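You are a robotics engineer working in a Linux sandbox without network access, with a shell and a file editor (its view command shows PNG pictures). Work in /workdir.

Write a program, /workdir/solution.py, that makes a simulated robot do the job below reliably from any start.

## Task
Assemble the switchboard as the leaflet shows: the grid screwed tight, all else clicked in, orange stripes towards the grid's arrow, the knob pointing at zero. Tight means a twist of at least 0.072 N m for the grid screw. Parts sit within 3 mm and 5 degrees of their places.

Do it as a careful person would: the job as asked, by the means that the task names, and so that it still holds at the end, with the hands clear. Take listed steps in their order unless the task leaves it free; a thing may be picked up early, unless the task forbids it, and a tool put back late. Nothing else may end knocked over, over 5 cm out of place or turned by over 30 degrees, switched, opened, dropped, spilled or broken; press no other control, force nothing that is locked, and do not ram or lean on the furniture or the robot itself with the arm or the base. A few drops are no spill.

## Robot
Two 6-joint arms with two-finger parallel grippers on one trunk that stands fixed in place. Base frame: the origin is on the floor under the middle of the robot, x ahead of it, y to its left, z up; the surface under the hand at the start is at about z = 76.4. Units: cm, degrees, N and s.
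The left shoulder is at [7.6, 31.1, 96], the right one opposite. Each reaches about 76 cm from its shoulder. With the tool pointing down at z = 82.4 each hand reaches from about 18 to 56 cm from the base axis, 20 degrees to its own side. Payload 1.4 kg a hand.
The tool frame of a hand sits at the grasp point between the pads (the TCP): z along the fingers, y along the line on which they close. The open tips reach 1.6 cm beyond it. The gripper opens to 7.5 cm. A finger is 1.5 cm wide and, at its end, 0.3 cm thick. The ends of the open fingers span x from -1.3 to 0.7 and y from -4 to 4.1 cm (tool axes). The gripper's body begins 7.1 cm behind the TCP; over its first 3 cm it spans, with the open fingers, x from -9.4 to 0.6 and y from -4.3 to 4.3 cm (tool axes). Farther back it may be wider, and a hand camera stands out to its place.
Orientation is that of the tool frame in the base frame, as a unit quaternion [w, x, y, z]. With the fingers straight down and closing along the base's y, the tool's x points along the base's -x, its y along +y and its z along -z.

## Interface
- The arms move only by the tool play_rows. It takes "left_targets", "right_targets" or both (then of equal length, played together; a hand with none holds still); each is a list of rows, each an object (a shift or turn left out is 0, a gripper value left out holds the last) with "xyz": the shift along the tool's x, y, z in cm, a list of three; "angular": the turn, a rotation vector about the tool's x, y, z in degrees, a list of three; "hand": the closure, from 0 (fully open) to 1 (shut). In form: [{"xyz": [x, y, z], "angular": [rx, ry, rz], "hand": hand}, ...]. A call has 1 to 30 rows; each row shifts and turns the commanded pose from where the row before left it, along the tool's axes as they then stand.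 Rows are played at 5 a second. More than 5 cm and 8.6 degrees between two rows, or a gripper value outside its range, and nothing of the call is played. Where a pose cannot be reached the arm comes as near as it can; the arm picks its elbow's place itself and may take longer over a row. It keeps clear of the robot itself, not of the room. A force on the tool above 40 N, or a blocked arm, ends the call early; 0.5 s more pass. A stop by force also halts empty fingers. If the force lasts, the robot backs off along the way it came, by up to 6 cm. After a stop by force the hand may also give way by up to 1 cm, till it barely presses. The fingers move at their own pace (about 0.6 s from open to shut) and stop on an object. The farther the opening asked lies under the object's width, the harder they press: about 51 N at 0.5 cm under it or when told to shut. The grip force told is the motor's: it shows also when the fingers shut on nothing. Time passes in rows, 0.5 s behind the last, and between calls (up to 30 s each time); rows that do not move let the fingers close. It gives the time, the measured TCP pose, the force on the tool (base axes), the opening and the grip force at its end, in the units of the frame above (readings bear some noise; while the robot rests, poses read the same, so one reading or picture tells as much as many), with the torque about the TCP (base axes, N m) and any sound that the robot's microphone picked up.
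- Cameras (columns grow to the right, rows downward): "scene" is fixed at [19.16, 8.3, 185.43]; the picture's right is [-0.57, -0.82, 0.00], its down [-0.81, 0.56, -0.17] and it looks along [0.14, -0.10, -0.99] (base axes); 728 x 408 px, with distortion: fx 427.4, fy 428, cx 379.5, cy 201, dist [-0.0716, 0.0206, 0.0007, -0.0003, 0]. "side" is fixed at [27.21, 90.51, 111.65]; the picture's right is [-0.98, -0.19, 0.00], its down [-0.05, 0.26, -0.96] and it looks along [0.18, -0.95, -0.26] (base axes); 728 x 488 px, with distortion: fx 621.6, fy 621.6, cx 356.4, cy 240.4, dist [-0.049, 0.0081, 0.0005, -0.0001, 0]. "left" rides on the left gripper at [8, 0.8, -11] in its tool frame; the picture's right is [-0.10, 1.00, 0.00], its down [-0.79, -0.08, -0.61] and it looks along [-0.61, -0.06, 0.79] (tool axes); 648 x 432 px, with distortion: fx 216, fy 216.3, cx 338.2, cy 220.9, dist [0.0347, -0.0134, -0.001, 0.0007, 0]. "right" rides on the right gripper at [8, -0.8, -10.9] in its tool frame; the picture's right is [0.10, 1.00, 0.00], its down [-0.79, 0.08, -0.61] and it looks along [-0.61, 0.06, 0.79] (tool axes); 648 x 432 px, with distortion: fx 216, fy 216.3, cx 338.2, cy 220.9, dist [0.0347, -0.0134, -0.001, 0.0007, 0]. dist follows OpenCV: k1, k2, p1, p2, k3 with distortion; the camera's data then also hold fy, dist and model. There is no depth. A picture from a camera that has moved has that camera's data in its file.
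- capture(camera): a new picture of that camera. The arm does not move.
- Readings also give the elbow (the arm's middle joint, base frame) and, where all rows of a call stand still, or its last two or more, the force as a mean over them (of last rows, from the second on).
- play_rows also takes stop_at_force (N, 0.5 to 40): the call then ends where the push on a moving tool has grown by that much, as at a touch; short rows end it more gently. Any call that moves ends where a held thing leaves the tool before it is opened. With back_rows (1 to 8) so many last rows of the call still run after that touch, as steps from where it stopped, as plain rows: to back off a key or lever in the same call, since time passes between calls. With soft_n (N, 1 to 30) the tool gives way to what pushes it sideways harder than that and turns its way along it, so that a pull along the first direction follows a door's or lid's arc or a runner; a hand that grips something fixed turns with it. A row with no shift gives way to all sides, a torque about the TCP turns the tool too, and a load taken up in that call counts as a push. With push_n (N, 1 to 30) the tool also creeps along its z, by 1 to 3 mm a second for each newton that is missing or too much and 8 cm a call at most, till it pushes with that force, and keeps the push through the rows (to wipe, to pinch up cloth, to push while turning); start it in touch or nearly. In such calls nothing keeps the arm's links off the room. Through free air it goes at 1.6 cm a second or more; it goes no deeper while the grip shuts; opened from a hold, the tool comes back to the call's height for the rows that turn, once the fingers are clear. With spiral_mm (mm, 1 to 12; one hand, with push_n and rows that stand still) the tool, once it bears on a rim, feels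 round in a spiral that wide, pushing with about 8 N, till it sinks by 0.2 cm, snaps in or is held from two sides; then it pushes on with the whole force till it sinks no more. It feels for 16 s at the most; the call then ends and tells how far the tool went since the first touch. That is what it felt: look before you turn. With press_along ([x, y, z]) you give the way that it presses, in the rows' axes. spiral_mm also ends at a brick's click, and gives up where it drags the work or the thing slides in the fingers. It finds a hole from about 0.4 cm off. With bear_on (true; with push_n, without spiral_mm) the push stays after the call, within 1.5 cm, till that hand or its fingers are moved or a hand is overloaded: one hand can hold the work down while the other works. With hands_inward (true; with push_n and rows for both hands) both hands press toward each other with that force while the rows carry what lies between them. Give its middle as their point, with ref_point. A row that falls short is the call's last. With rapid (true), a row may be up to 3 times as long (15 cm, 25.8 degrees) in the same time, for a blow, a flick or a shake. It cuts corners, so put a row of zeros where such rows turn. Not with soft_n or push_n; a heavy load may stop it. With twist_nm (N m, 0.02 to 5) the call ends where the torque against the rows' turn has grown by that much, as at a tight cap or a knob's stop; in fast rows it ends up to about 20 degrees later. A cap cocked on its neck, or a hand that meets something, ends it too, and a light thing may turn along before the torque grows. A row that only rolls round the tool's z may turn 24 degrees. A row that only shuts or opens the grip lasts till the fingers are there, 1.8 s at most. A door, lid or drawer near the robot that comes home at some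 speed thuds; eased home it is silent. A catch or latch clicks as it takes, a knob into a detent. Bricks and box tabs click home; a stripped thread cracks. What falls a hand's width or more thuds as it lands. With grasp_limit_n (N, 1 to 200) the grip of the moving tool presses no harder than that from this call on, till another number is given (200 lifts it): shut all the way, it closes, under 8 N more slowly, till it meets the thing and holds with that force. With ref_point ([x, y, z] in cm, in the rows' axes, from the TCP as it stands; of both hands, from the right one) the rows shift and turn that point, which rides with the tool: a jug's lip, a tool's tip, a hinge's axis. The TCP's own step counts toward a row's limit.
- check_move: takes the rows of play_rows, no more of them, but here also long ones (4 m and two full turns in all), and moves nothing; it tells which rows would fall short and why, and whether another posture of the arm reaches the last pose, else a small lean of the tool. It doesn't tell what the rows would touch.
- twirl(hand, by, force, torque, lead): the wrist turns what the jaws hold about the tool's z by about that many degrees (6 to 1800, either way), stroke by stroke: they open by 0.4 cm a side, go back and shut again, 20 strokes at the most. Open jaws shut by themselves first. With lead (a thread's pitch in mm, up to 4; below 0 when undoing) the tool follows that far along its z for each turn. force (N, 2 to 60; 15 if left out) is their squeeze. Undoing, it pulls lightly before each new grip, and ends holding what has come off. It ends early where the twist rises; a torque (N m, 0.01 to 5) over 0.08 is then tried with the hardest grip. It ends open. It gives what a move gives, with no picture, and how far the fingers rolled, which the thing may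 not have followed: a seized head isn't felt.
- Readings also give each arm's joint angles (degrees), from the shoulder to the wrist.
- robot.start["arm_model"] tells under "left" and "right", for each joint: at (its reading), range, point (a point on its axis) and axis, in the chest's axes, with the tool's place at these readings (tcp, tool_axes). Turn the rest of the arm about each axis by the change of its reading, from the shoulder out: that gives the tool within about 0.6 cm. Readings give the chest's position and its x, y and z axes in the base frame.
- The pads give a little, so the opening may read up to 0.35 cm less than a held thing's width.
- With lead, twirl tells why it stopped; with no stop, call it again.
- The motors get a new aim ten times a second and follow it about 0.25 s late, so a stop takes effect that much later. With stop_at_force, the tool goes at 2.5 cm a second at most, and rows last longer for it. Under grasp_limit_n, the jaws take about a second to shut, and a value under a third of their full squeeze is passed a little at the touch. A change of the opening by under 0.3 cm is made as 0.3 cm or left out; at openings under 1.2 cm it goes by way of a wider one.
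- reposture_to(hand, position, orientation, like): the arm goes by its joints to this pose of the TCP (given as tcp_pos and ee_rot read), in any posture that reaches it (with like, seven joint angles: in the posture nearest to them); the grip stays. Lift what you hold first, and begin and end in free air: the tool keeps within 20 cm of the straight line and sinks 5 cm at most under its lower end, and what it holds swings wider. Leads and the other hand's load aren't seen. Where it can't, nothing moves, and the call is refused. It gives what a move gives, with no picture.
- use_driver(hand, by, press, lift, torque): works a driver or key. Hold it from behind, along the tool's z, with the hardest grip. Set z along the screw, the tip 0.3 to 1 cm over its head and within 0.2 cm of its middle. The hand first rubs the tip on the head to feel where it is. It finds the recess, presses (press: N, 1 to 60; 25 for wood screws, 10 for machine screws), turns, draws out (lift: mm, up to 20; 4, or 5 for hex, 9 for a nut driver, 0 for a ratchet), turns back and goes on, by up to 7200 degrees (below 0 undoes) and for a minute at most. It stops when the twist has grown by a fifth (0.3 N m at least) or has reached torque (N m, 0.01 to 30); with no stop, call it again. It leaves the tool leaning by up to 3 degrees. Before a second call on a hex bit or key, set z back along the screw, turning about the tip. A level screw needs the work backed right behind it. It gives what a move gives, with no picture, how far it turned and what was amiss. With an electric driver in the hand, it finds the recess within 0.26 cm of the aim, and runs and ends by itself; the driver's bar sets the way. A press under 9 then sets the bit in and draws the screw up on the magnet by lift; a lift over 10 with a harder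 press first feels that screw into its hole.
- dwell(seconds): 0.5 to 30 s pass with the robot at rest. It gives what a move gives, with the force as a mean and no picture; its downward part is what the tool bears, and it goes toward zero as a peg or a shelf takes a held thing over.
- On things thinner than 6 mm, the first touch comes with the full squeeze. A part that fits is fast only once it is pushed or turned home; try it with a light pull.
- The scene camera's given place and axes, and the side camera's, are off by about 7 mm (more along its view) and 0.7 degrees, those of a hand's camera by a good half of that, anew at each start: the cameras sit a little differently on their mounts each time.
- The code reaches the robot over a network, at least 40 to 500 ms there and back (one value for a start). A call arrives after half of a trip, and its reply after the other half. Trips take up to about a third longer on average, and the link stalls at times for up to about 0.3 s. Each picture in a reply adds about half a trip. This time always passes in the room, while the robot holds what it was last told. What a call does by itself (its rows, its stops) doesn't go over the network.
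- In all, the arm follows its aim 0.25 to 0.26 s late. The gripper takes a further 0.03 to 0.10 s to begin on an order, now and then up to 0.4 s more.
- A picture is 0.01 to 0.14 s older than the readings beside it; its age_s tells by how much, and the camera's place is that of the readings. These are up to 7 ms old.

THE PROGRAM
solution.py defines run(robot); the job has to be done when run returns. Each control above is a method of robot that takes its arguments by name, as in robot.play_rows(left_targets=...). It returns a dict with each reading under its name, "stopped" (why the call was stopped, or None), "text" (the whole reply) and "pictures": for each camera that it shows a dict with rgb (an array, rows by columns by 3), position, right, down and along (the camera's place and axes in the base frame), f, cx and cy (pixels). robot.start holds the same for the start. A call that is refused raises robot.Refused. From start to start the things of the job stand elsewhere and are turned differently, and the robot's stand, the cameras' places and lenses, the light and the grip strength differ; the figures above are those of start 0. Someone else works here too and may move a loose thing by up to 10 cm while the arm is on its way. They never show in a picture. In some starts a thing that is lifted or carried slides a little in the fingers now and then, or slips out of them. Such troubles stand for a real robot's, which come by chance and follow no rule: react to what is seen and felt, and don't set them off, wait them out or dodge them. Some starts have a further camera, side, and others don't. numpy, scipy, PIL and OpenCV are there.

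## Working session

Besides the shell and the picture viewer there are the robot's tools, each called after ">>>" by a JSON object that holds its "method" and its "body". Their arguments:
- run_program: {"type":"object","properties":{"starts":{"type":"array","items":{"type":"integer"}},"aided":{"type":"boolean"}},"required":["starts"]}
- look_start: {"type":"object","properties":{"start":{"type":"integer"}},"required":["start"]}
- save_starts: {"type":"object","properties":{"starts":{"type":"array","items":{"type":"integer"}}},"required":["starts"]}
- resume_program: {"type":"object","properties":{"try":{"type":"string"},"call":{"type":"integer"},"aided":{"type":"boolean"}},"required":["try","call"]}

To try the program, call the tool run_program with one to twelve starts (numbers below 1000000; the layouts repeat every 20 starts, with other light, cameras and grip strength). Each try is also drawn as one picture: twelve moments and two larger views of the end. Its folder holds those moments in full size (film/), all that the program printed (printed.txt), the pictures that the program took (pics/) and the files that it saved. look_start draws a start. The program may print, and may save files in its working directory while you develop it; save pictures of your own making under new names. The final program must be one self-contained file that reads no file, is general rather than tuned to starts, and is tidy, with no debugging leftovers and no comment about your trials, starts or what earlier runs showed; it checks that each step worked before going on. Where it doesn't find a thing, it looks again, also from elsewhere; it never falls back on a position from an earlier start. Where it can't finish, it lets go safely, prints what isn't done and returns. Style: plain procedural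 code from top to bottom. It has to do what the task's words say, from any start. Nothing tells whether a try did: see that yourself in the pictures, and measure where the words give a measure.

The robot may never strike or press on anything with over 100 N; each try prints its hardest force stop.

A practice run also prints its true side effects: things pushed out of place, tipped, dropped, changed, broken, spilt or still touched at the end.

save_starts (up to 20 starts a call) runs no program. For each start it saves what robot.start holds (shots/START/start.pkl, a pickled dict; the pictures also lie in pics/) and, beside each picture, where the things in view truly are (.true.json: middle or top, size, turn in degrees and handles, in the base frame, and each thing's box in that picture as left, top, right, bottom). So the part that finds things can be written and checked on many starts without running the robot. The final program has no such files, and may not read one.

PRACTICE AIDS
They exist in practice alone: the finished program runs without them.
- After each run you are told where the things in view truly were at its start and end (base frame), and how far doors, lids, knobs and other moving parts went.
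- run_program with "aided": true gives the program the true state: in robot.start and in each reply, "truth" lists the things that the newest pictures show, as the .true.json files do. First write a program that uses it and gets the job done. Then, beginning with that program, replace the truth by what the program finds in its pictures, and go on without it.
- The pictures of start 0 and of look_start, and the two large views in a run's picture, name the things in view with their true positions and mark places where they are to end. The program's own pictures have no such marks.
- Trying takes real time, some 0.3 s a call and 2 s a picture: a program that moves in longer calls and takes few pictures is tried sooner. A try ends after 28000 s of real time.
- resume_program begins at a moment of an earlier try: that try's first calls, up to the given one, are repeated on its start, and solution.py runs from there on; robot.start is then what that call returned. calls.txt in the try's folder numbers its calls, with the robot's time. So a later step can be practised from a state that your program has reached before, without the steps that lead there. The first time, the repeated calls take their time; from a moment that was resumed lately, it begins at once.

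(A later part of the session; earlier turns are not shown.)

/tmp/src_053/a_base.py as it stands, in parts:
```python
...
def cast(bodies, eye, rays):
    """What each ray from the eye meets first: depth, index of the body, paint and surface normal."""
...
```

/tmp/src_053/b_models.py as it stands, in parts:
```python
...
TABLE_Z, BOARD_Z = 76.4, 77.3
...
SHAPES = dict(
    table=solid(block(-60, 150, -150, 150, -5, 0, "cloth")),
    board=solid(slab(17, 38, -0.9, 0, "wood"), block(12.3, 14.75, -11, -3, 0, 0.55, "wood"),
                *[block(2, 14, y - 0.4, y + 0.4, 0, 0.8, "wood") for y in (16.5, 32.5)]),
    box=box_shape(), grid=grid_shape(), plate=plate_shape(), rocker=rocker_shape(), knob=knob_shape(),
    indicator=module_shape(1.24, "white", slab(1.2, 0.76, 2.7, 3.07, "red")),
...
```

```bash
cd /workdir; cat dev/t120.py; echo ------; sed -n '/^def lay_out_seats/,$p' src/l_run.py; echo -----; diff <(sed -n '/^def screw_cover/,/^def convincing/p' /tmp/final_A.py) <(sed -n '/^def screw_cover/,/^def convincing/p' src/h_find.py); grep -n "screw" src/b_models.py; nproc
```

```text
# in-hole screws from the PEEK pairs
from t51 import *
import re, multiprocessing as mp
def job(a):
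  d,n,k=a
  try:
    views=[]
    for m in (n-1,n):
        v=replay(f'{d}/p{m:03d}.pk'); v.pose=v.d['pose']; balance(v); views.append(v)
    for t in world.things: t.duds=[]
    grid=things_of('grid')[0]; S=things_of('screw'); thing=S[k]; seat=grid.pose@flat(0,7.8*(1-2*k),-.2); thing.pose=shifted(seat,.5*UP); thing.host=None; thing.lost=False
    it=iter(views); env.look_at=lambda *a,**k:next(it); found=[]; old=env.fit_screw
    def fs(*a): r=old(*a); found.append(r); return r
    env.fit_screw=fs; t0=time.process_time(); r=env.inspect(thing); env.fit_screw=old
    T=views[1].d['truth']; B=[x for x in T if x['name']=='surface box'][0]; G=flat(*B['centre'][:2],0,B['yaw']+90); w=np.r_[0,7.8*(1-2*k),80.5]
    c=min([x for x in T if x['name']=='grid screw'],key=lambda x:norm(carry(inv(G),x['centre'])-w))
    best=min(found,key=lambda f:f.cost); up=[f.cost for f in found if f.pose[2,2]>.99]; oth=[f.cost for f in found if f.pose[2,2]<=.99]
    return f"{d[-11:]} p{n} true {(carry(inv(G),c['centre'])-w).round(2)} {c['tilt']:3} | {r} {(carry(inv(seat),middle_of(best))-(0,0,.8)).round(2)} {angle_between(best.pose[:3,2],UP):3.0f} sh {best.share:.2f} tot {best.total:.0f} cov {best.covered:.0f} 2nd {best.second:.0f} up {min(up,default=0):.0f} other {min(oth,default=0):.0f} {time.process_time()-t0:.1f}s"
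  except Exception as e: return f'{d} {n} {e!r}'
J=[]
for f in sorted(glob.glob('/workdir/runs/04[67]*/log.txt')):
    J+=[(os.path.dirname(f),int(n),k) for k,n in enumerate(re.findall(r'PEEK (\d+)',open(f).read()))]
with mp.Pool(2,maxtasksperchild=1) as p: print('\n'.join(p.map(job,J,1)))
------
def lay_out_seats():
    """Note for each part what it goes into and where, as the leaflet shows, and which side it favours so as to
    miss its neighbour. Returns the parts in the order of the steps."""
    box, grid, plate, knob, regulator = (things_of(kind)[0] for kind in ("box", "grid", "plate", "knob", "regulator"))
    rockers = sorted(things_of("rocker"), key=lambda part: norm(middle_of(part) - middle_of(box)))
    screws = things_of("screw")
    seats = [(grid, box, (0, 0, 3.1)), (screws[0], grid, (0, 7.8, -0.2)), (screws[1], grid, (0, -7.8, -0.2))]
    seats += [(part, grid, (3.9, y, -0.88)) for part, y in zip(rockers, (5.2, 2.6, 0, -2.6))]
    seats += [(things_of(kind)[0], grid, (x, y, -0.88)) for kind, x, y in (
        ("fuse", -3.9, 0), ("indicator", 3.9, -5.2), ("socket", -3.9, 3.9), ("regulator", -3.9, -3.9))]
    seats += [(knob, regulator, (0, 0, 2.8)), (plate, grid, (0, 0, -0.07))]
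    for part, base, place in seats:
        part.base, part.seat, part.favour = base, flat(*place), np.array([0.05 * (part is plate), 0, 0])
        if base is grid and place[0] > 0 and part is not rockers[0]:
            part.favour[1] = -0.05
    return [seat[0] for seat in seats]


def assemble():
    """Does the leaflet's steps in their order. Returns what is left undone, or None."""
    if not get_ready():
        return "anything: the board with the box was not found"
    board, screws = world.things[0], things_of("screw")
    seek([thing for thing in world.things if thing.lost and thing.kind != "screw"])
    seek(screws, carry(board.pose, (15.5, -7, 0)))
    parts = lay_out_seats()
    for part in parts:
        if not fit_part(part):
            return "the %s and all steps after it" % part.kind
        if part is screws[1] and not all(tighten(screw) for screw in screws):
            return "the tightening of the screws and all steps after it"
    plate = parts[-1]
    return None if plate in look_at(middle_of(plate), 24).seen else "the plate does not show in its place"


def clear_hands():
    """Set down whatever is still held, and take both hands away from the work."""
    for hand in world.hands:
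        if hand.held is not None:
            press(hand, 3, 6)
            let_go(hand, min(hand.held_width + 1.2, FULL_OPENING))
        if not hand.parked:
            park(hand)


def run(robot):
    meet_robot(robot)
    try:
        undone = assemble()
    except Exception as error:
        undone = "the step at hand and all after it (%r)" % error
    clear_hands()
    undone = world.undone + [undone] * bool(undone)
    print("Not done: " + "; ".join(undone) if undone else "The switchboard is assembled.")
-----
36a37,50
> def grid_holes(near, within):
>     """The mouths of those screw holes of the seated grid that lie near a point."""
>     holes = [carry(grid.pose, (0, y, 0.52)) for grid in things_of("grid") if grid.host is not None for y in (7.8, -7.8)]
>     return [hole for hole in holes if norm((hole - near)[:2]) < within]
> 
> 
> def sunk_length(frame):
>     """How much of a screw's shank is hidden in a hole of the grid or the strip, for its pose about its middle."""
>     tip = carry(frame, (0, 0, -0.8))
>     for hole in grid_holes(tip, 0.6):
>         return np.clip((hole[2] - tip[2]) / max(frame[2, 2], 0.5) - 0.15, 0, 1.2) * (tip[2] > hole[2] - 1.6)
>     return 0.65 * (frame[2, 2] > 0.99 and frame[2, 3] < BOARD_Z + 1)
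> 
> 
40c54
<     sunk = 0.65 * (frames[0, 2, 2] > 0.99 and frames[0, 2, 3] < BOARD_Z + 1)
---
>     sunk = sunk_length(frames[0])
66c80
<     """The screw that best fits the grey outlines near the seed: lying, on its head, leaning, or in the strip.
---
>     """The screw that best fits the grey outlines near the seed: lying, on its head, leaning, or in a hole.
78a93,100
>     for hole in grid_holes(seed, 1.5):
>         starts.append((np.r_[hole - 0.72 * UP, 0, 0], (0.02, 0.02, 0.02, 0.2, 1), 0.9, None))
>         for tilt in (28, 44, 60):
>             states = lattice([0], [0], [hole[2] - 0.72 + (tilt / 100) ** 2], [tilt], range(0, 360, 15))
>             states[:, :2] = hole[:2] + 0.45 * screw_frames(states)[:, :2, 2]
>             misses = screw_misfit(screw_frames(states), np.zeros((1, 2 * len(patches))), patches)
>             starts.append((states[(misses ** 2).sum(1).argmin()], (0.03, 0.03, 0.01, 3, 20), 1, None))
>     fat = 0.075 * (seed[2] > BOARD_Z + 3)
80c102
<         found.append(fit_screw(lambda states: screw_frames(start + states * doubts), np.zeros(5), patches, 0.06))
---
>         found.append(fit_screw(lambda states: screw_frames(start + states * doubts), np.zeros(5), patches, 0.06, fat))
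106c128,129
<     return min((fit_screw(frames_of, start, patches, 0.015, 0.075 * held) for start in starts), key=lambda each: each.cost)
---
>     fat = 0.075 * (held or middle[2] > BOARD_Z + 3)
>     return min((fit_screw(frames_of, start, patches, 0.015, fat) for start in starts), key=lambda each: each.cost)
60:    """A round piece of the screwdriver, from places along y and the radii there."""
78:    screw=solid(disc(0, 0, 0.4, 1.2, 1.6, "steel"), disc(0, 0, 0.17, 0, 1.2, "steel")))
81:# The holes of the strip on the board in which the screws are packed.
2
```

```bash
cd /workdir; sed -n 1,95p src/b_models.py | grep -n -i -B1 -A12 "def grid_shape\|grid=" | head -80; grep -n "BOARD_Z\s*[,=]" src/a_base.py src/b_models.py; cd dev; python3 -c "
from env import *
print(BOARD_Z, SHAPES['grid'].low, SHAPES['grid'].high, SHAPES['box'].low, SHAPES['box'].high)
print(cast([Record(shape=SHAPES['grid'],pose=np.eye(4))],np.array([0.5,7.8,10.]),np.array([[0,0,-1.]]))[0])
"; grep -h "ST \|LEAN" ../runs/055_start0/log.txt | head -30
```

```text
17-
18:def grid_shape():
19-    top = 0.52
20-    pieces = [slab(1.86, 6.4, 0, top, "black"), slab(0.65, 5.0, top, 1.28, "black"),
21-              prism([(6.38, 0.75), (6.38, -0.75), (7.15, 0)], top, top + 0.02, "white")]
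22-    for s in (-1, 1):
23-        pieces += [rounded_bar(7.3, s * 8.135, s * 8.9, 0.4, top, "black"),
24-                   block(s * 5.94, s * 7.3, -6.4, 6.4, 0, top, "black"),
25-                   block(-7.3, 7.3, s * 6.4, s * 7.465, 0, top, "black"),
26-                   block(0.335, 7.3, s * 7.465, s * 8.135, 0, top, "black"),
27-                   block(-7.3, -0.335, s * 7.465, s * 8.135, 0, top, "black")]
28-    for row, y in ((1, -3.9), (1, -1.3), (1, 1.3), (1, 3.9), (-1, -1.3), (-1, 1.3)):
29-        pieces.append(block(row * 1.86, row * 5.94, y - 0.1, y + 0.1, 0, top, "black"))
30-    return solid(*pieces)
--
67-                *[block(2, 14, y - 0.4, y + 0.4, 0, 0.8, "wood") for y in (16.5, 32.5)]),
68:    box=box_shape(), grid=grid_shape(), plate=plate_shape(), rocker=rocker_shape(), knob=knob_shape(),
69-    indicator=module_shape(1.24, "white", slab(1.2, 0.76, 2.7, 3.07, "red")),
70-    fuse=module_shape(1.24, "black", slab(1.52, 0.76, 2.7, 3.12, "slate")),
71-    socket=module_shape(2.55, "white", disc(1.05, 0, 0.37, 2.7, 2.71, "hole"),
72-                        *[disc(-0.88, y, 0.26, 2.7, 2.71, "hole") for y in (-0.98, 0.98)]),
73-    regulator=module_shape(2.55, "grey", disc(0, 0, 0.3, 2.7, 3.6, "grey"),
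74-                           *[block(1.68, 2.15, s * 0.7, s * 2.22, 2.7, 2.73, "orange") for s in (-1, 1)]),
75-    driver=solid(rod("yellow", (10.1, 1.2), (8.4, 1.6)), rod("black", (8.4, 1.6), (4.8, 1.6), (2.3, 1.2)),
76-                 rod("yellow", (2.3, 1.2), (0.1, 1.1)), rod("steel", (0.1, 0.26), (-8.8, 0.26)),
77-                 rod("black", (-8.8, 0.26), (-10.0, 0.26))),
78-    screw=solid(disc(0, 0, 0.4, 1.2, 1.6, "steel"), disc(0, 0, 0.17, 0, 1.2, "steel")))
79-DRIVER_WITH_BERTH = solid(*SHAPES["driver"].pieces, rod("other", (0.1, 0.55), (-10.8, 1.1), count=8))
80-
src/b_models.py:6:TABLE_Z, BOARD_Z = 76.4, 77.3
77.3 [-7.3 -8.9  0. ] [7.3  8.9  1.28] [-7.75 -9.35  0.  ] [7.75 9.35 3.6 ]
[9.47999954]
  303 c186      ST opened [0.1 0.  0.5] 0
  305 c187      ST risen [0.1 0.  0.5] 0
  359 c222      ST opened [ 0.  -0.   0.5] 0
  361 c223      ST risen [ 0.  -0.   0.5] 0
  367 c226  LEAN 0 p73 [ 0.  -0.   0.5] 0 box [44.8, 6.9] -90.0
  380 c235  LEAN 1 p74 [0.06 0.   0.5 ] 0 box [44.8, 7.5] -91.0
  395 c244  LEAN 2 p75 [0.06 0.   0.4 ] 0 box [44.8, 8.0] -91.0
  413 c253  LEAN 3 p76 [0.03 0.01 0.4 ] 0 box [45.2, 7.6] -92.0
  432 c262  LEAN 4 p77 [0.06 0.   0.3 ] 0 box [45.0, 7.8] -91.0
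  445 c271  LEAN 5 p78 [-0.07  0.    0.3 ] 0 box [45.0, 8.0] -92.0
  448 c273  LEAN 0 p79 [ 0.07 -0.    0.5 ] 0 box [45.0, 8.0] -92.0
  460 c281  LEAN 1 p80 [-0.03 -0.01  0.5 ] 0 box [45.2, 8.4] -92.0
  474 c290  LEAN 2 p81 [-0.06 -0.    0.4 ] 0 box [45.3, 8.8] -91.0
  491 c297  LEAN 3 p82 [-0.1 -0.   0.4] 0 box [45.7, 8.3] -90.0
  510 c306  LEAN 4 p83 [ 0.1 -0.   0.3] 0 box [45.7, 8.3] -90.0
  523 c315  LEAN 5 p84 [-0.04 -0.    0.3 ] 0 box [45.8, 8.5] -89.0
```

```bash
cd /workdir; for d in runs/055_start*; do echo "$d $(grep -h 'ST risen' $d/log.txt | sed 's/.*risen//' | tr '\n' '|')"; done; ./fn put set_holder scenery plan_move
```

```text
runs/055_start0  [0.1 0.  0.5] 0| [ 0.  -0.   0.5] 0|
runs/055_start2  [-3.61  2.86 -2.9 ] 78| [-0.04 -0.    0.5 ] 0|
runs/055_start20  [-0.2  0.1  0.6] 46| [-0.1  0.   0.5] 0|
runs/055_start22  [-0.06  0.    0.5 ] 0| [-0.04 -0.    0.5 ] 0|
runs/055_start27  [0. 0. 0.] 0| [-0.04 -0.    0.5 ] 0|
runs/055_start40  [ 0.16 -0.4   0.6 ] 66| [ 0.13 -0.01  0.5 ] 0|
runs/055_start42  [-0.06  0.    0.5 ] 0| [-0.04 -0.    0.5 ] 0|
runs/055_start47  [-0.3 -0.2  0.6] 58| [-0.1  0.2  0.6] 60|
runs/055_start60  [-0.04  0.    0.5 ] 0| [0.  0.  0.5] 0|
runs/055_start62  [-0.06  0.    0.5 ] 0| [-0.04 -0.    0.5 ] 0|
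runs/055_start67  [0.1 0.  0.5] 0| [0.  0.  0.5] 0|
runs/055_start7  [ 0.  -0.2  0.5] 27| [ 0.06 -0.3   0.5 ] 37|
def put(thing, frame, doubts):
    """Forget what was known of a thing's pose, but for how it sits in its host."""
    change, move = np.eye(len(world.doubt)), frame @ inv(thing.pose)
    parts = family(thing)
    for part in parts:
        part.pose, part.lost = move @ part.pose, False
    for part in parts:
        change[part.slot, thing.slot] -= lever(middle_of(part) - middle_of(thing))
        if thing.host is not None:
            change[part.slot, thing.host.slot] = lever(middle_of(part) - middle_of(thing.host))
    world.doubt = change @ world.doubt @ change.T
    loosen(thing, doubts)

def set_holder(thing, hand):
    """From now on the thing rides with this hand, or with none."""
    tools = {each.name: tool_slopes(each) for each in world.hands}
    change = np.eye(len(world.doubt))
    change[thing.slot] = thing_slopes(thing, tools)
    if thing.holder is not None:
        thing.holder.held = None
    thing.holder = hand
    if hand is not None:
        tool = tool_of(hand)
        change[thing.slot] = both_axes(tool).T @ (change[thing.slot] - lever(middle_of(thing) - tool[:3, 3]) @ tools[hand.name])
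        hand.held, thing.grip = thing, inv(tool) @ thing.pose
    world.doubt = change @ world.doubt @ change.T

def scenery(but=()):
    """All that is known to lie or stand about."""
    things = [thing for thing in world.things if not thing.lost and thing not in but]
    return things + [TABLE, SHELF] + [Record(shape=SURROUNDINGS, pose=board.pose) for board in world.things[:1]]

def plan_move(part, seat, unease=0.0, haste=0.0, margin=0.03):
    """The best way to move the part: home if that goes well, else to a place where it lies better.

    Unease adds chance to the costs, so that what has failed is not simply done again, and haste adds to the cost
    of setting the part down. The margin that the hand keeps from other things shrinks where there is no other way."""
    grips, spins = grips_of(part.kind), np.arange(0, 360, 15 if part.kind in ROUND else 180)
    turned = poses(np.zeros(3), turns(2, spins))
    held, leant = np.array([(grip.tool, grip.lean @ grip.tool) for grip in grips]).swapaxes(0, 1)
    heights, wide_heights = relief(obstacles(part), BENCH, 60, 0.6), relief(obstacles(part), BENCH, 60, 1.0, 5)
    seats = np.array([seat_costs(hand, part, (seat @ turned)[:, None] @ leant, grips, heights) for hand in world.hands])
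    seat_spin = np.indices(seats.shape)[1]
    if part.kind in EITHER_WAY:
        seat_spin[:], seats[:] = seats.argmin(1)[:, None], seats.min(1)[:, None]
    places = free_places(part, seat, heights)
    stages = {way: stages_of(part, seat, places, way) for way in {grip.way for grip in grips} if len(places)}
    for each in stages.values():
        each.onward = onward_costs(each, grips, seats, seat, wide_heights) + 0.7 * haste
    least = STAGING_COST + min((each.onward.min() + each.cost.min() for each in stages.values()), default=np.inf)

    # A lying screw that is out of reach for a square pinch is fetched askew; the fingers turn it as they close.
    # Pinched nearly end to end it may turn either way, so it is then taken by its middle.
    askew = range(-110, 115, 5) if part.kind == "screw" and abs(part.pose[2, 2]) < 0.96 else (0,)
    random, offers = np.random.default_rng(int(100 * unease)), []
    floor = min(carry(part.pose, part.shape.corners)[:, 2].min(), BOARD_Z) - 0.9 * (part.kind != "screw")
    for (index, hand), skew in itertools.product(enumerate(world.hands), askew):
        pivot = carry(part.pose, grips[0].centre)
        inward = np.clip((abs(skew) - 45) / 25, 0, 1) * (middle_of(part) - pivot)[:2]
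        frames = nudged(part.pose, np.r_[inward, 0, 0, 0, skew], pivot) @ turned
        level = np.argsort(np.abs(frames[:, 2, 1]))[:2 if skew else None]
        tools = frames[level, None] @ held
        chance = random.random((len(level), len(grips) // len(CONTACTS))).repeat(len(CONTACTS), 1)
        picks = (ease(hand, tools, floor, heights, 1.5) + [np.inf if skew and grip.width < 0.5 else grip.cost for grip in grips]
                 + np.sqrt(abs(skew)) / 2 + 0.2 * hand.parked + unease * chance + misgivings(hand, part, tools)
                 + 4 * np.abs(tools[..., 2, 1]) + 25 * tools[..., 2, 1] ** 2 * (len(askew) > 1))
        direct = seats[index, level] + (np.inf if skew else 0)
        offers += [(picks[s, g] + min(direct[s, g], least), picks[s, g], direct[s, g], index, level[s], g, tools[s, g])
                   for s, g in np.argwhere(np.isfinite(picks))]
    best = Record(cost=np.inf)
    for bound, pick, direct, index, s, g, tool in sorted(offers, key=lambda offer: offer[0])[:4000]:
        if bound > best.cost - 0.1:
            break
        hand, grip = world.hands[index], grips[g]
        plan = Record(hand=hand, grip=inv(part.pose) @ tool, hold=inv(turned[s] @ grip.tool), width=grip.width,
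                      centre=carry(turned[s], grip.centre), spin=turned[seat_spin[index, s, g]] @ grip.lean @ inv(turned[s]))
        staged = best_stage(plan, part, stages.get(grip.way), s, turned[s], wide_heights)
        plan.cost, plan.home = pick + min(direct, staged), direct <= staged
        approach = approach_of(hand, part, tool, grip.width, margin) if plan.cost < best.cost else None
        if approach is not None:
            best, (plan.opening, plan.away) = plan, approach
    if np.isfinite(best.cost):
        return best
    return plan_move(part, seat, unease, haste, margin - 0.1) if margin > -0.15 else None
```

```bash
cd /workdir; cat src/j_plan.py | sed -n 1,175p
```

```text
# ---------------------------------------------------------------- choosing how to take a part and where to put it

# The turns that make the fingers close along a part's x, y or z.
ALONG_X, ALONG_Y, ALONG_Z, AGAINST_Z = (0, 0, 90), (0, 0, 0), (90, 0, 0), (-90, 0, 0)

# A pinch: that turn, the point between the pads, the width there, a cost, and whether the part can go home held so.
PINCHES = dict(
    grid=[(ALONG_X, (0, y, 1.0), 1.3, abs(y) / 7, True) for y in (-3.5, 0, 3.5)]
    + [(ALONG_Y, (x, 0, 0.26), 2.8, 1.5, True) for x in (-3.7, 3.7)],
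    plate=[(ALONG_X, (0, y, 2.27), 1.4, abs(y) / 7, True) for y in (-4, 0, 4)]
    + [(ALONG_Y, (x, y, 1.4), 3.2, 2, False) for x in (-4, 4) for y in (-8.15, 8.15)],
    knob=[(ALONG_Y, (0, 0, 0.85), 2.7, 0, True)],
    screw=[(ALONG_Y, (0, 0, 1.5), 0.8, 0, True), (ALONG_Y, (0, 0, 0.45), 0.35, 1, False)],
    **{kind: [(ALONG_X, (0, 0, 2.05), 4.6, 0, True), (ALONG_Y, (0, 0, 2.05), 2 * SHAPES[kind].high[1], 0.7, False)]
       + [(way, (0, 0, 1.55), 3.1, 1.2, False) for way in (ALONG_Z, AGAINST_Z) if kind in ("fuse", "indicator")]
       for kind in sum(LOOKALIKES, ())})

# Where on the pads that point may lie (the tool's x and z), and a cost.
CONTACTS = ((0.1, 1.08, 0), (-0.3, 1.08, 0.05), (0.15, 1.35, 0.2), (0.4, 1.22, 0.15), (-0.6, 0.98, 0.15),
            (0.33, 1.42, 0.4), (0.52, 1.42, 0.5), (-0.33, 1.4, 0.5))
ROUND, EITHER_WAY = ("screw", "knob"), ("screw", "fuse", "indicator")
STAGING_COST, BENCH = 2.5, np.array([40.0, 0.0, 0.0])


def screw_lean(tool):
    """The corner of a leaning fingertip may meet the grid before the screw meets its thread. Returns the turn by
    which the screw had better go in aslant, and a cost."""
    leans = poses(np.zeros(3), turns(1, np.arange(-8, 9, 2)))
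    corners = (leans @ tool)[:, 2] @ np.array([(-0.85, 0, 1.62, 1), (0.7, 0, 1.62, 1)]).T
    costs = 13 * np.maximum(0.92 - corners.min(1), 0) + 0.06 * np.abs(np.arange(-8, 9, 2))
    return leans[costs.argmin()], costs.min()


@functools.lru_cache(None)
def grips_of(kind):
    """All tool poses in a part's frame, but for turns that leave the part's shape as it is."""
    grips, body = [], Record(shape=SHAPES[kind], pose=np.eye(4))
    for way, centre, width, cost, final in PINCHES[kind]:
        pitch, contact = lattice(range(-180, 180, 4 if kind == "screw" else 6), range(len(CONTACTS))).T
        x, z, more = np.array(CONTACTS)[contact.astype(int)].T
        tools = pose(centre, turn(way)) @ pointing((0, 0, 0), 0, pitch) @ poses(-np.c_[x, 0 * x, z], np.eye(3))
        free = clearance(world.hands[0], tools, width + 0.5, [body]) > 0.07
        for k, tool in enumerate(tools):
            lean, homing = screw_lean(tool) if kind == "screw" else (np.eye(4), 0)
            grips.append(Record(tool=tool, centre=np.array(centre, float), way=way, width=width, lean=lean,
                                cost=cost + more[k] if free[k] else np.inf,
                                homing=homing if final and free[k] and abs(pitch[k]) < 55 else np.inf))
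    return grips


def ease(hand, tools, floor, height_at, least_room=3):
    """A cost for each tool pose; it is infinite where the arm cannot get there or the hand plainly meets something."""
    points, berth = hand_points(hand, 1.5)
    outer, bulk = ConvexHull(points).vertices, np.vstack([PALM_POINTS[::3], carry(hand.mount, CAMERA_POINTS)])
    cost, some = np.full(tools.shape[:-2], np.inf), tools[..., 2, 2] < -0.5
    lowest = (tools[some][:, 2] @ np.c_[points[outer], np.ones(len(outer))].T - berth[outer]).min(1)
    some[some] = lowest > np.broadcast_to(floor, cost.shape)[some]
    tools = tools[some]
    room, tilt = joint_room(joints_for(hand, tools)), np.degrees(np.arccos(np.clip(-tools[:, 2, 2], -1, 1)))
    placed = bulk @ np.swapaxes(tools[:, :3, :3], 1, 2) + tools[:, None, :3, 3]
    fits = (room > least_room) & (placed[..., 2] > height_at(placed) + 0.6).all(1)
    cost[some] = np.where(fits, 6 / (np.abs(room) + 3) + 0.35 * (tilt / 45) ** 2, np.inf)
    return cost


def seat_costs(hand, part, tools, grips, height_at):
    """For each turn of the part and each grip: the cost of putting it home. A steep tool and camera are best,
    for pressing a wrist that stands over the part, and for getting there an arm that can also reach higher."""
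    cost = ease(hand, tools, BOARD_Z + 2, height_at, 4) + [grip.homing for grip in grips]
    above = poses(tools[np.isfinite(cost)][:, :3, 3] + 5 * UP, tools[np.isfinite(cost)][:, :3, :3])
    cost[np.isfinite(cost)] += np.clip((2 - joint_room(joints_for(hand, above))) / 2, 0, 3)
    sight = -tools[..., 2, :3] @ unit((0, 0, 1.2) - hand.mount[:3, 3])
    tilt, slant = (np.degrees(np.arccos(np.clip(cosine, -1, 1))) for cosine in (-tools[..., 2, 2], sight))
    cost += (np.maximum(tilt - 20, 0) / 16) ** 2 + 0.6 * (slant / 45) ** 2
    levers = wrist_levers(joints_for(hand, tools[np.isfinite(cost)])) * (0, 0, 0, 1, 1.3, 1) * (part.kind != "screw")
    cost[np.isfinite(cost)] += np.clip((norm(levers, axis=1) - 3.5) / 2.5, 0, 2.2) ** 2
    widths = np.broadcast_to([grip.width for grip in grips], cost.shape)
    for width in np.unique(widths[np.isfinite(cost)]):
        for opening in (width - 0.2, loose_opening(width)):
            some = np.isfinite(cost) & (widths == width)
            if some.any():
                cost[some] += np.where(clearance(hand, tools[some], opening, obstacles(part)) > 0.03, 0, np.inf)
    return cost


def loose_opening(width):
    return max(width + 0.55, 2.2)


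def free_places(part, seat, height_at):
    """A few level places with room round them, handy for both arms, where the part can be set down: x, y, z, cost."""
    half, ways = part.shape.high[:2], circle(0, 0, 1, 32)
    extent = 1 / np.abs(ways @ seat[:2, :2] / half).max(1) if part.shape.radius > 6 else np.full(32, norm(half))
    places = lattice(np.arange(20 + extent[0], 58, 1.5), np.arange(-42, 43, 1.5))
    level, margins = height_at(places), np.arange(-extent.max(), 12, 0.7)
    rings = np.maximum(extent + margins[:, None], 0)[..., None] * ways
    rises = height_at(places[:, None, None] + rings) - level[:, None, None]
    uneven, crowded = (np.abs(rises) > 0.1).mean(2), (rises > 1.2).mean(2)
    cost = (6 * uneven[:, margins < 3.5].mean(1) + 4 * crowded.mean(1) + 0.8 * (level < BOARD_Z - 0.1)
            + norm(places - seat[:2, 3], axis=1) / 40 + (np.maximum(norm(places - (6, 0), axis=1) - 30, 0) / 25) ** 2
            + (places[:, 1] / 35) ** 2 + np.maximum(28 - places[:, 0], 0) / 4
            + 3 * (norm(places - middle_of(part)[:2], axis=1) < 5) * (part.kind == "screw"))
    cost[uneven[:, margins < 1.3].any(1) | (level > BOARD_Z + 0.1)] = np.inf
    chosen = []
    while len(chosen) < 8 and np.isfinite(cost.min()):
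        chosen.append(np.r_[places[cost.argmin()], level[cost.argmin()], cost.min()])
        cost[norm(places - chosen[-1][:2], axis=1) < 8] = np.inf
    return np.reshape(chosen, (-1, 4))


def stages_of(part, seat, places, way):
    """Ways to set the part down when it is pinched this way: the poses in which it is let go, slightly tipped
    perhaps, and those in which it comes to rest. A large part stays square to its seat."""
    shape = part.shape
    rests = (78, -78) if part.kind == "screw" else (0,) if shape.radius > 6 else (0, 90, -90, 180)
    tips = (0, 20, -20, 42, -42) if part.kind == "screw" else (0,) if shape.radius > 6 else (0, 8, -8, 16, -16)
    headings = yaw_of(seat) + way[2] + np.arange(0, 360, 180 if shape.radius > 6 else 24)
    place, heading, rest = lattice(range(len(places)), headings, rests).T
    place = places[place.astype(int)]

    def frames(angles):
        axes = turns(2, heading) @ turns(1, angles) @ turn(way).T
        lowest = (axes[:, 2] @ (shape.corners - shape.middle).T).min(1)
        return poses(place[:, :3] - np.outer(lowest, UP) - axes @ shape.middle, axes)

    return Record(rest=frames(rest), release=np.array([frames(rest + tip * np.sign(rest + 0.1)) for tip in tips]),
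                  floor=place[:, 2], cost=0.4 * place[:, 3] + np.abs(tips)[:, None] / max(max(tips), 1))


def onward_costs(stages, grips, seats, seat, height_at):
    """For each turn of the part: what it would cost to get it home from each stage, or a guess where it can't be."""
    useful = np.flatnonzero(np.isfinite(seats).any((0, 1)))
    tilt = np.degrees(np.arccos(np.clip(stages.rest[:, 2, 2], -1, 1)))
    best = np.tile(9 + tilt / 22 + norm(stages.rest[:, :2, 3] - seat[:2, 3], axis=1) / 12, (seats.shape[1], 1))
    for (index, hand), half in itertools.product(enumerate(world.hands), (0, 1)) if len(useful) else ():
        tools = stages.rest[:, None] @ (flat(0, 0, 0, 180 * half) @ np.array([grips[g].tool for g in useful]))
        picks = ease(hand, tools, stages.floor[:, None] + 0.03, height_at, 6) + [grips[g].cost for g in useful]
        turned = np.roll(seats[index], half * seats.shape[1] // 2, axis=0)[:, useful]
        best = np.minimum(best, (picks + turned[:, None]).min(2))
    return best


def way_out(hand, tool, opening, bodies, ways, margin=0.03):
    """The first of the shifts by which the open hand can come to the tool pose and leave it."""
    for way in ways:
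        tools = poses(tool[:3, 3] + np.vstack([np.outer((0, 0.15, 0.4, 0.7, 1), way), way + UP]), tool[:3, :3])
        if (joint_room(joints_for(hand, tools[:-1])) > 1).all() and (clearance(hand, tools, opening, bodies) > margin).all():
            return way
    return None


def approach_of(hand, part, tool, width, margin):
    """The opening with which to come to the part, and the shift that leads away from it; None if there is no room."""
    others, back = obstacles(part), -tool[:3, 2]
    sideways, corners = unit(np.cross(tool[:3, 1], UP)), carry(part.pose, part.shape.corners)
    sideways *= np.sign(sideways[0])
    ways = [3.5 * UP, 3.5 * back, 2 * UP + 2 * unit(back * (1, 1, 0)), 4 * sideways + 1.5 * UP, 5.5 * sideways + 0.1 * UP]
    least = min(0.9, gaps(corners, [SHELF]).min() - 0.12)
    ways = [way for way in ways if min(gaps(corners + shift, [SHELF]).min() for shift in (way / 3, way, way + 3 * UP)) > least]
    if clearance(hand, tool[None], width, others)[0] > margin:
        for opening in np.minimum(width + np.array([1.6, 0.9, 2.6]), FULL_OPENING):
            way = way_out(hand, tool, opening, others + [part], ways, margin)
            if way is not None:
                return opening, way
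    return None


def best_stage(plan, part, stages, spin, turned, height_at):
    """Adds to the plan where to set the part down, should it not go home at once; returns the cost from there on."""
    plan.release = None
    if stages is not None:
        tools = stages.release @ inv(plan.hold @ turned)
        costs = STAGING_COST + stages.cost + stages.onward[spin] + ease(plan.hand, tools, stages.floor + 0.03, height_at)
```

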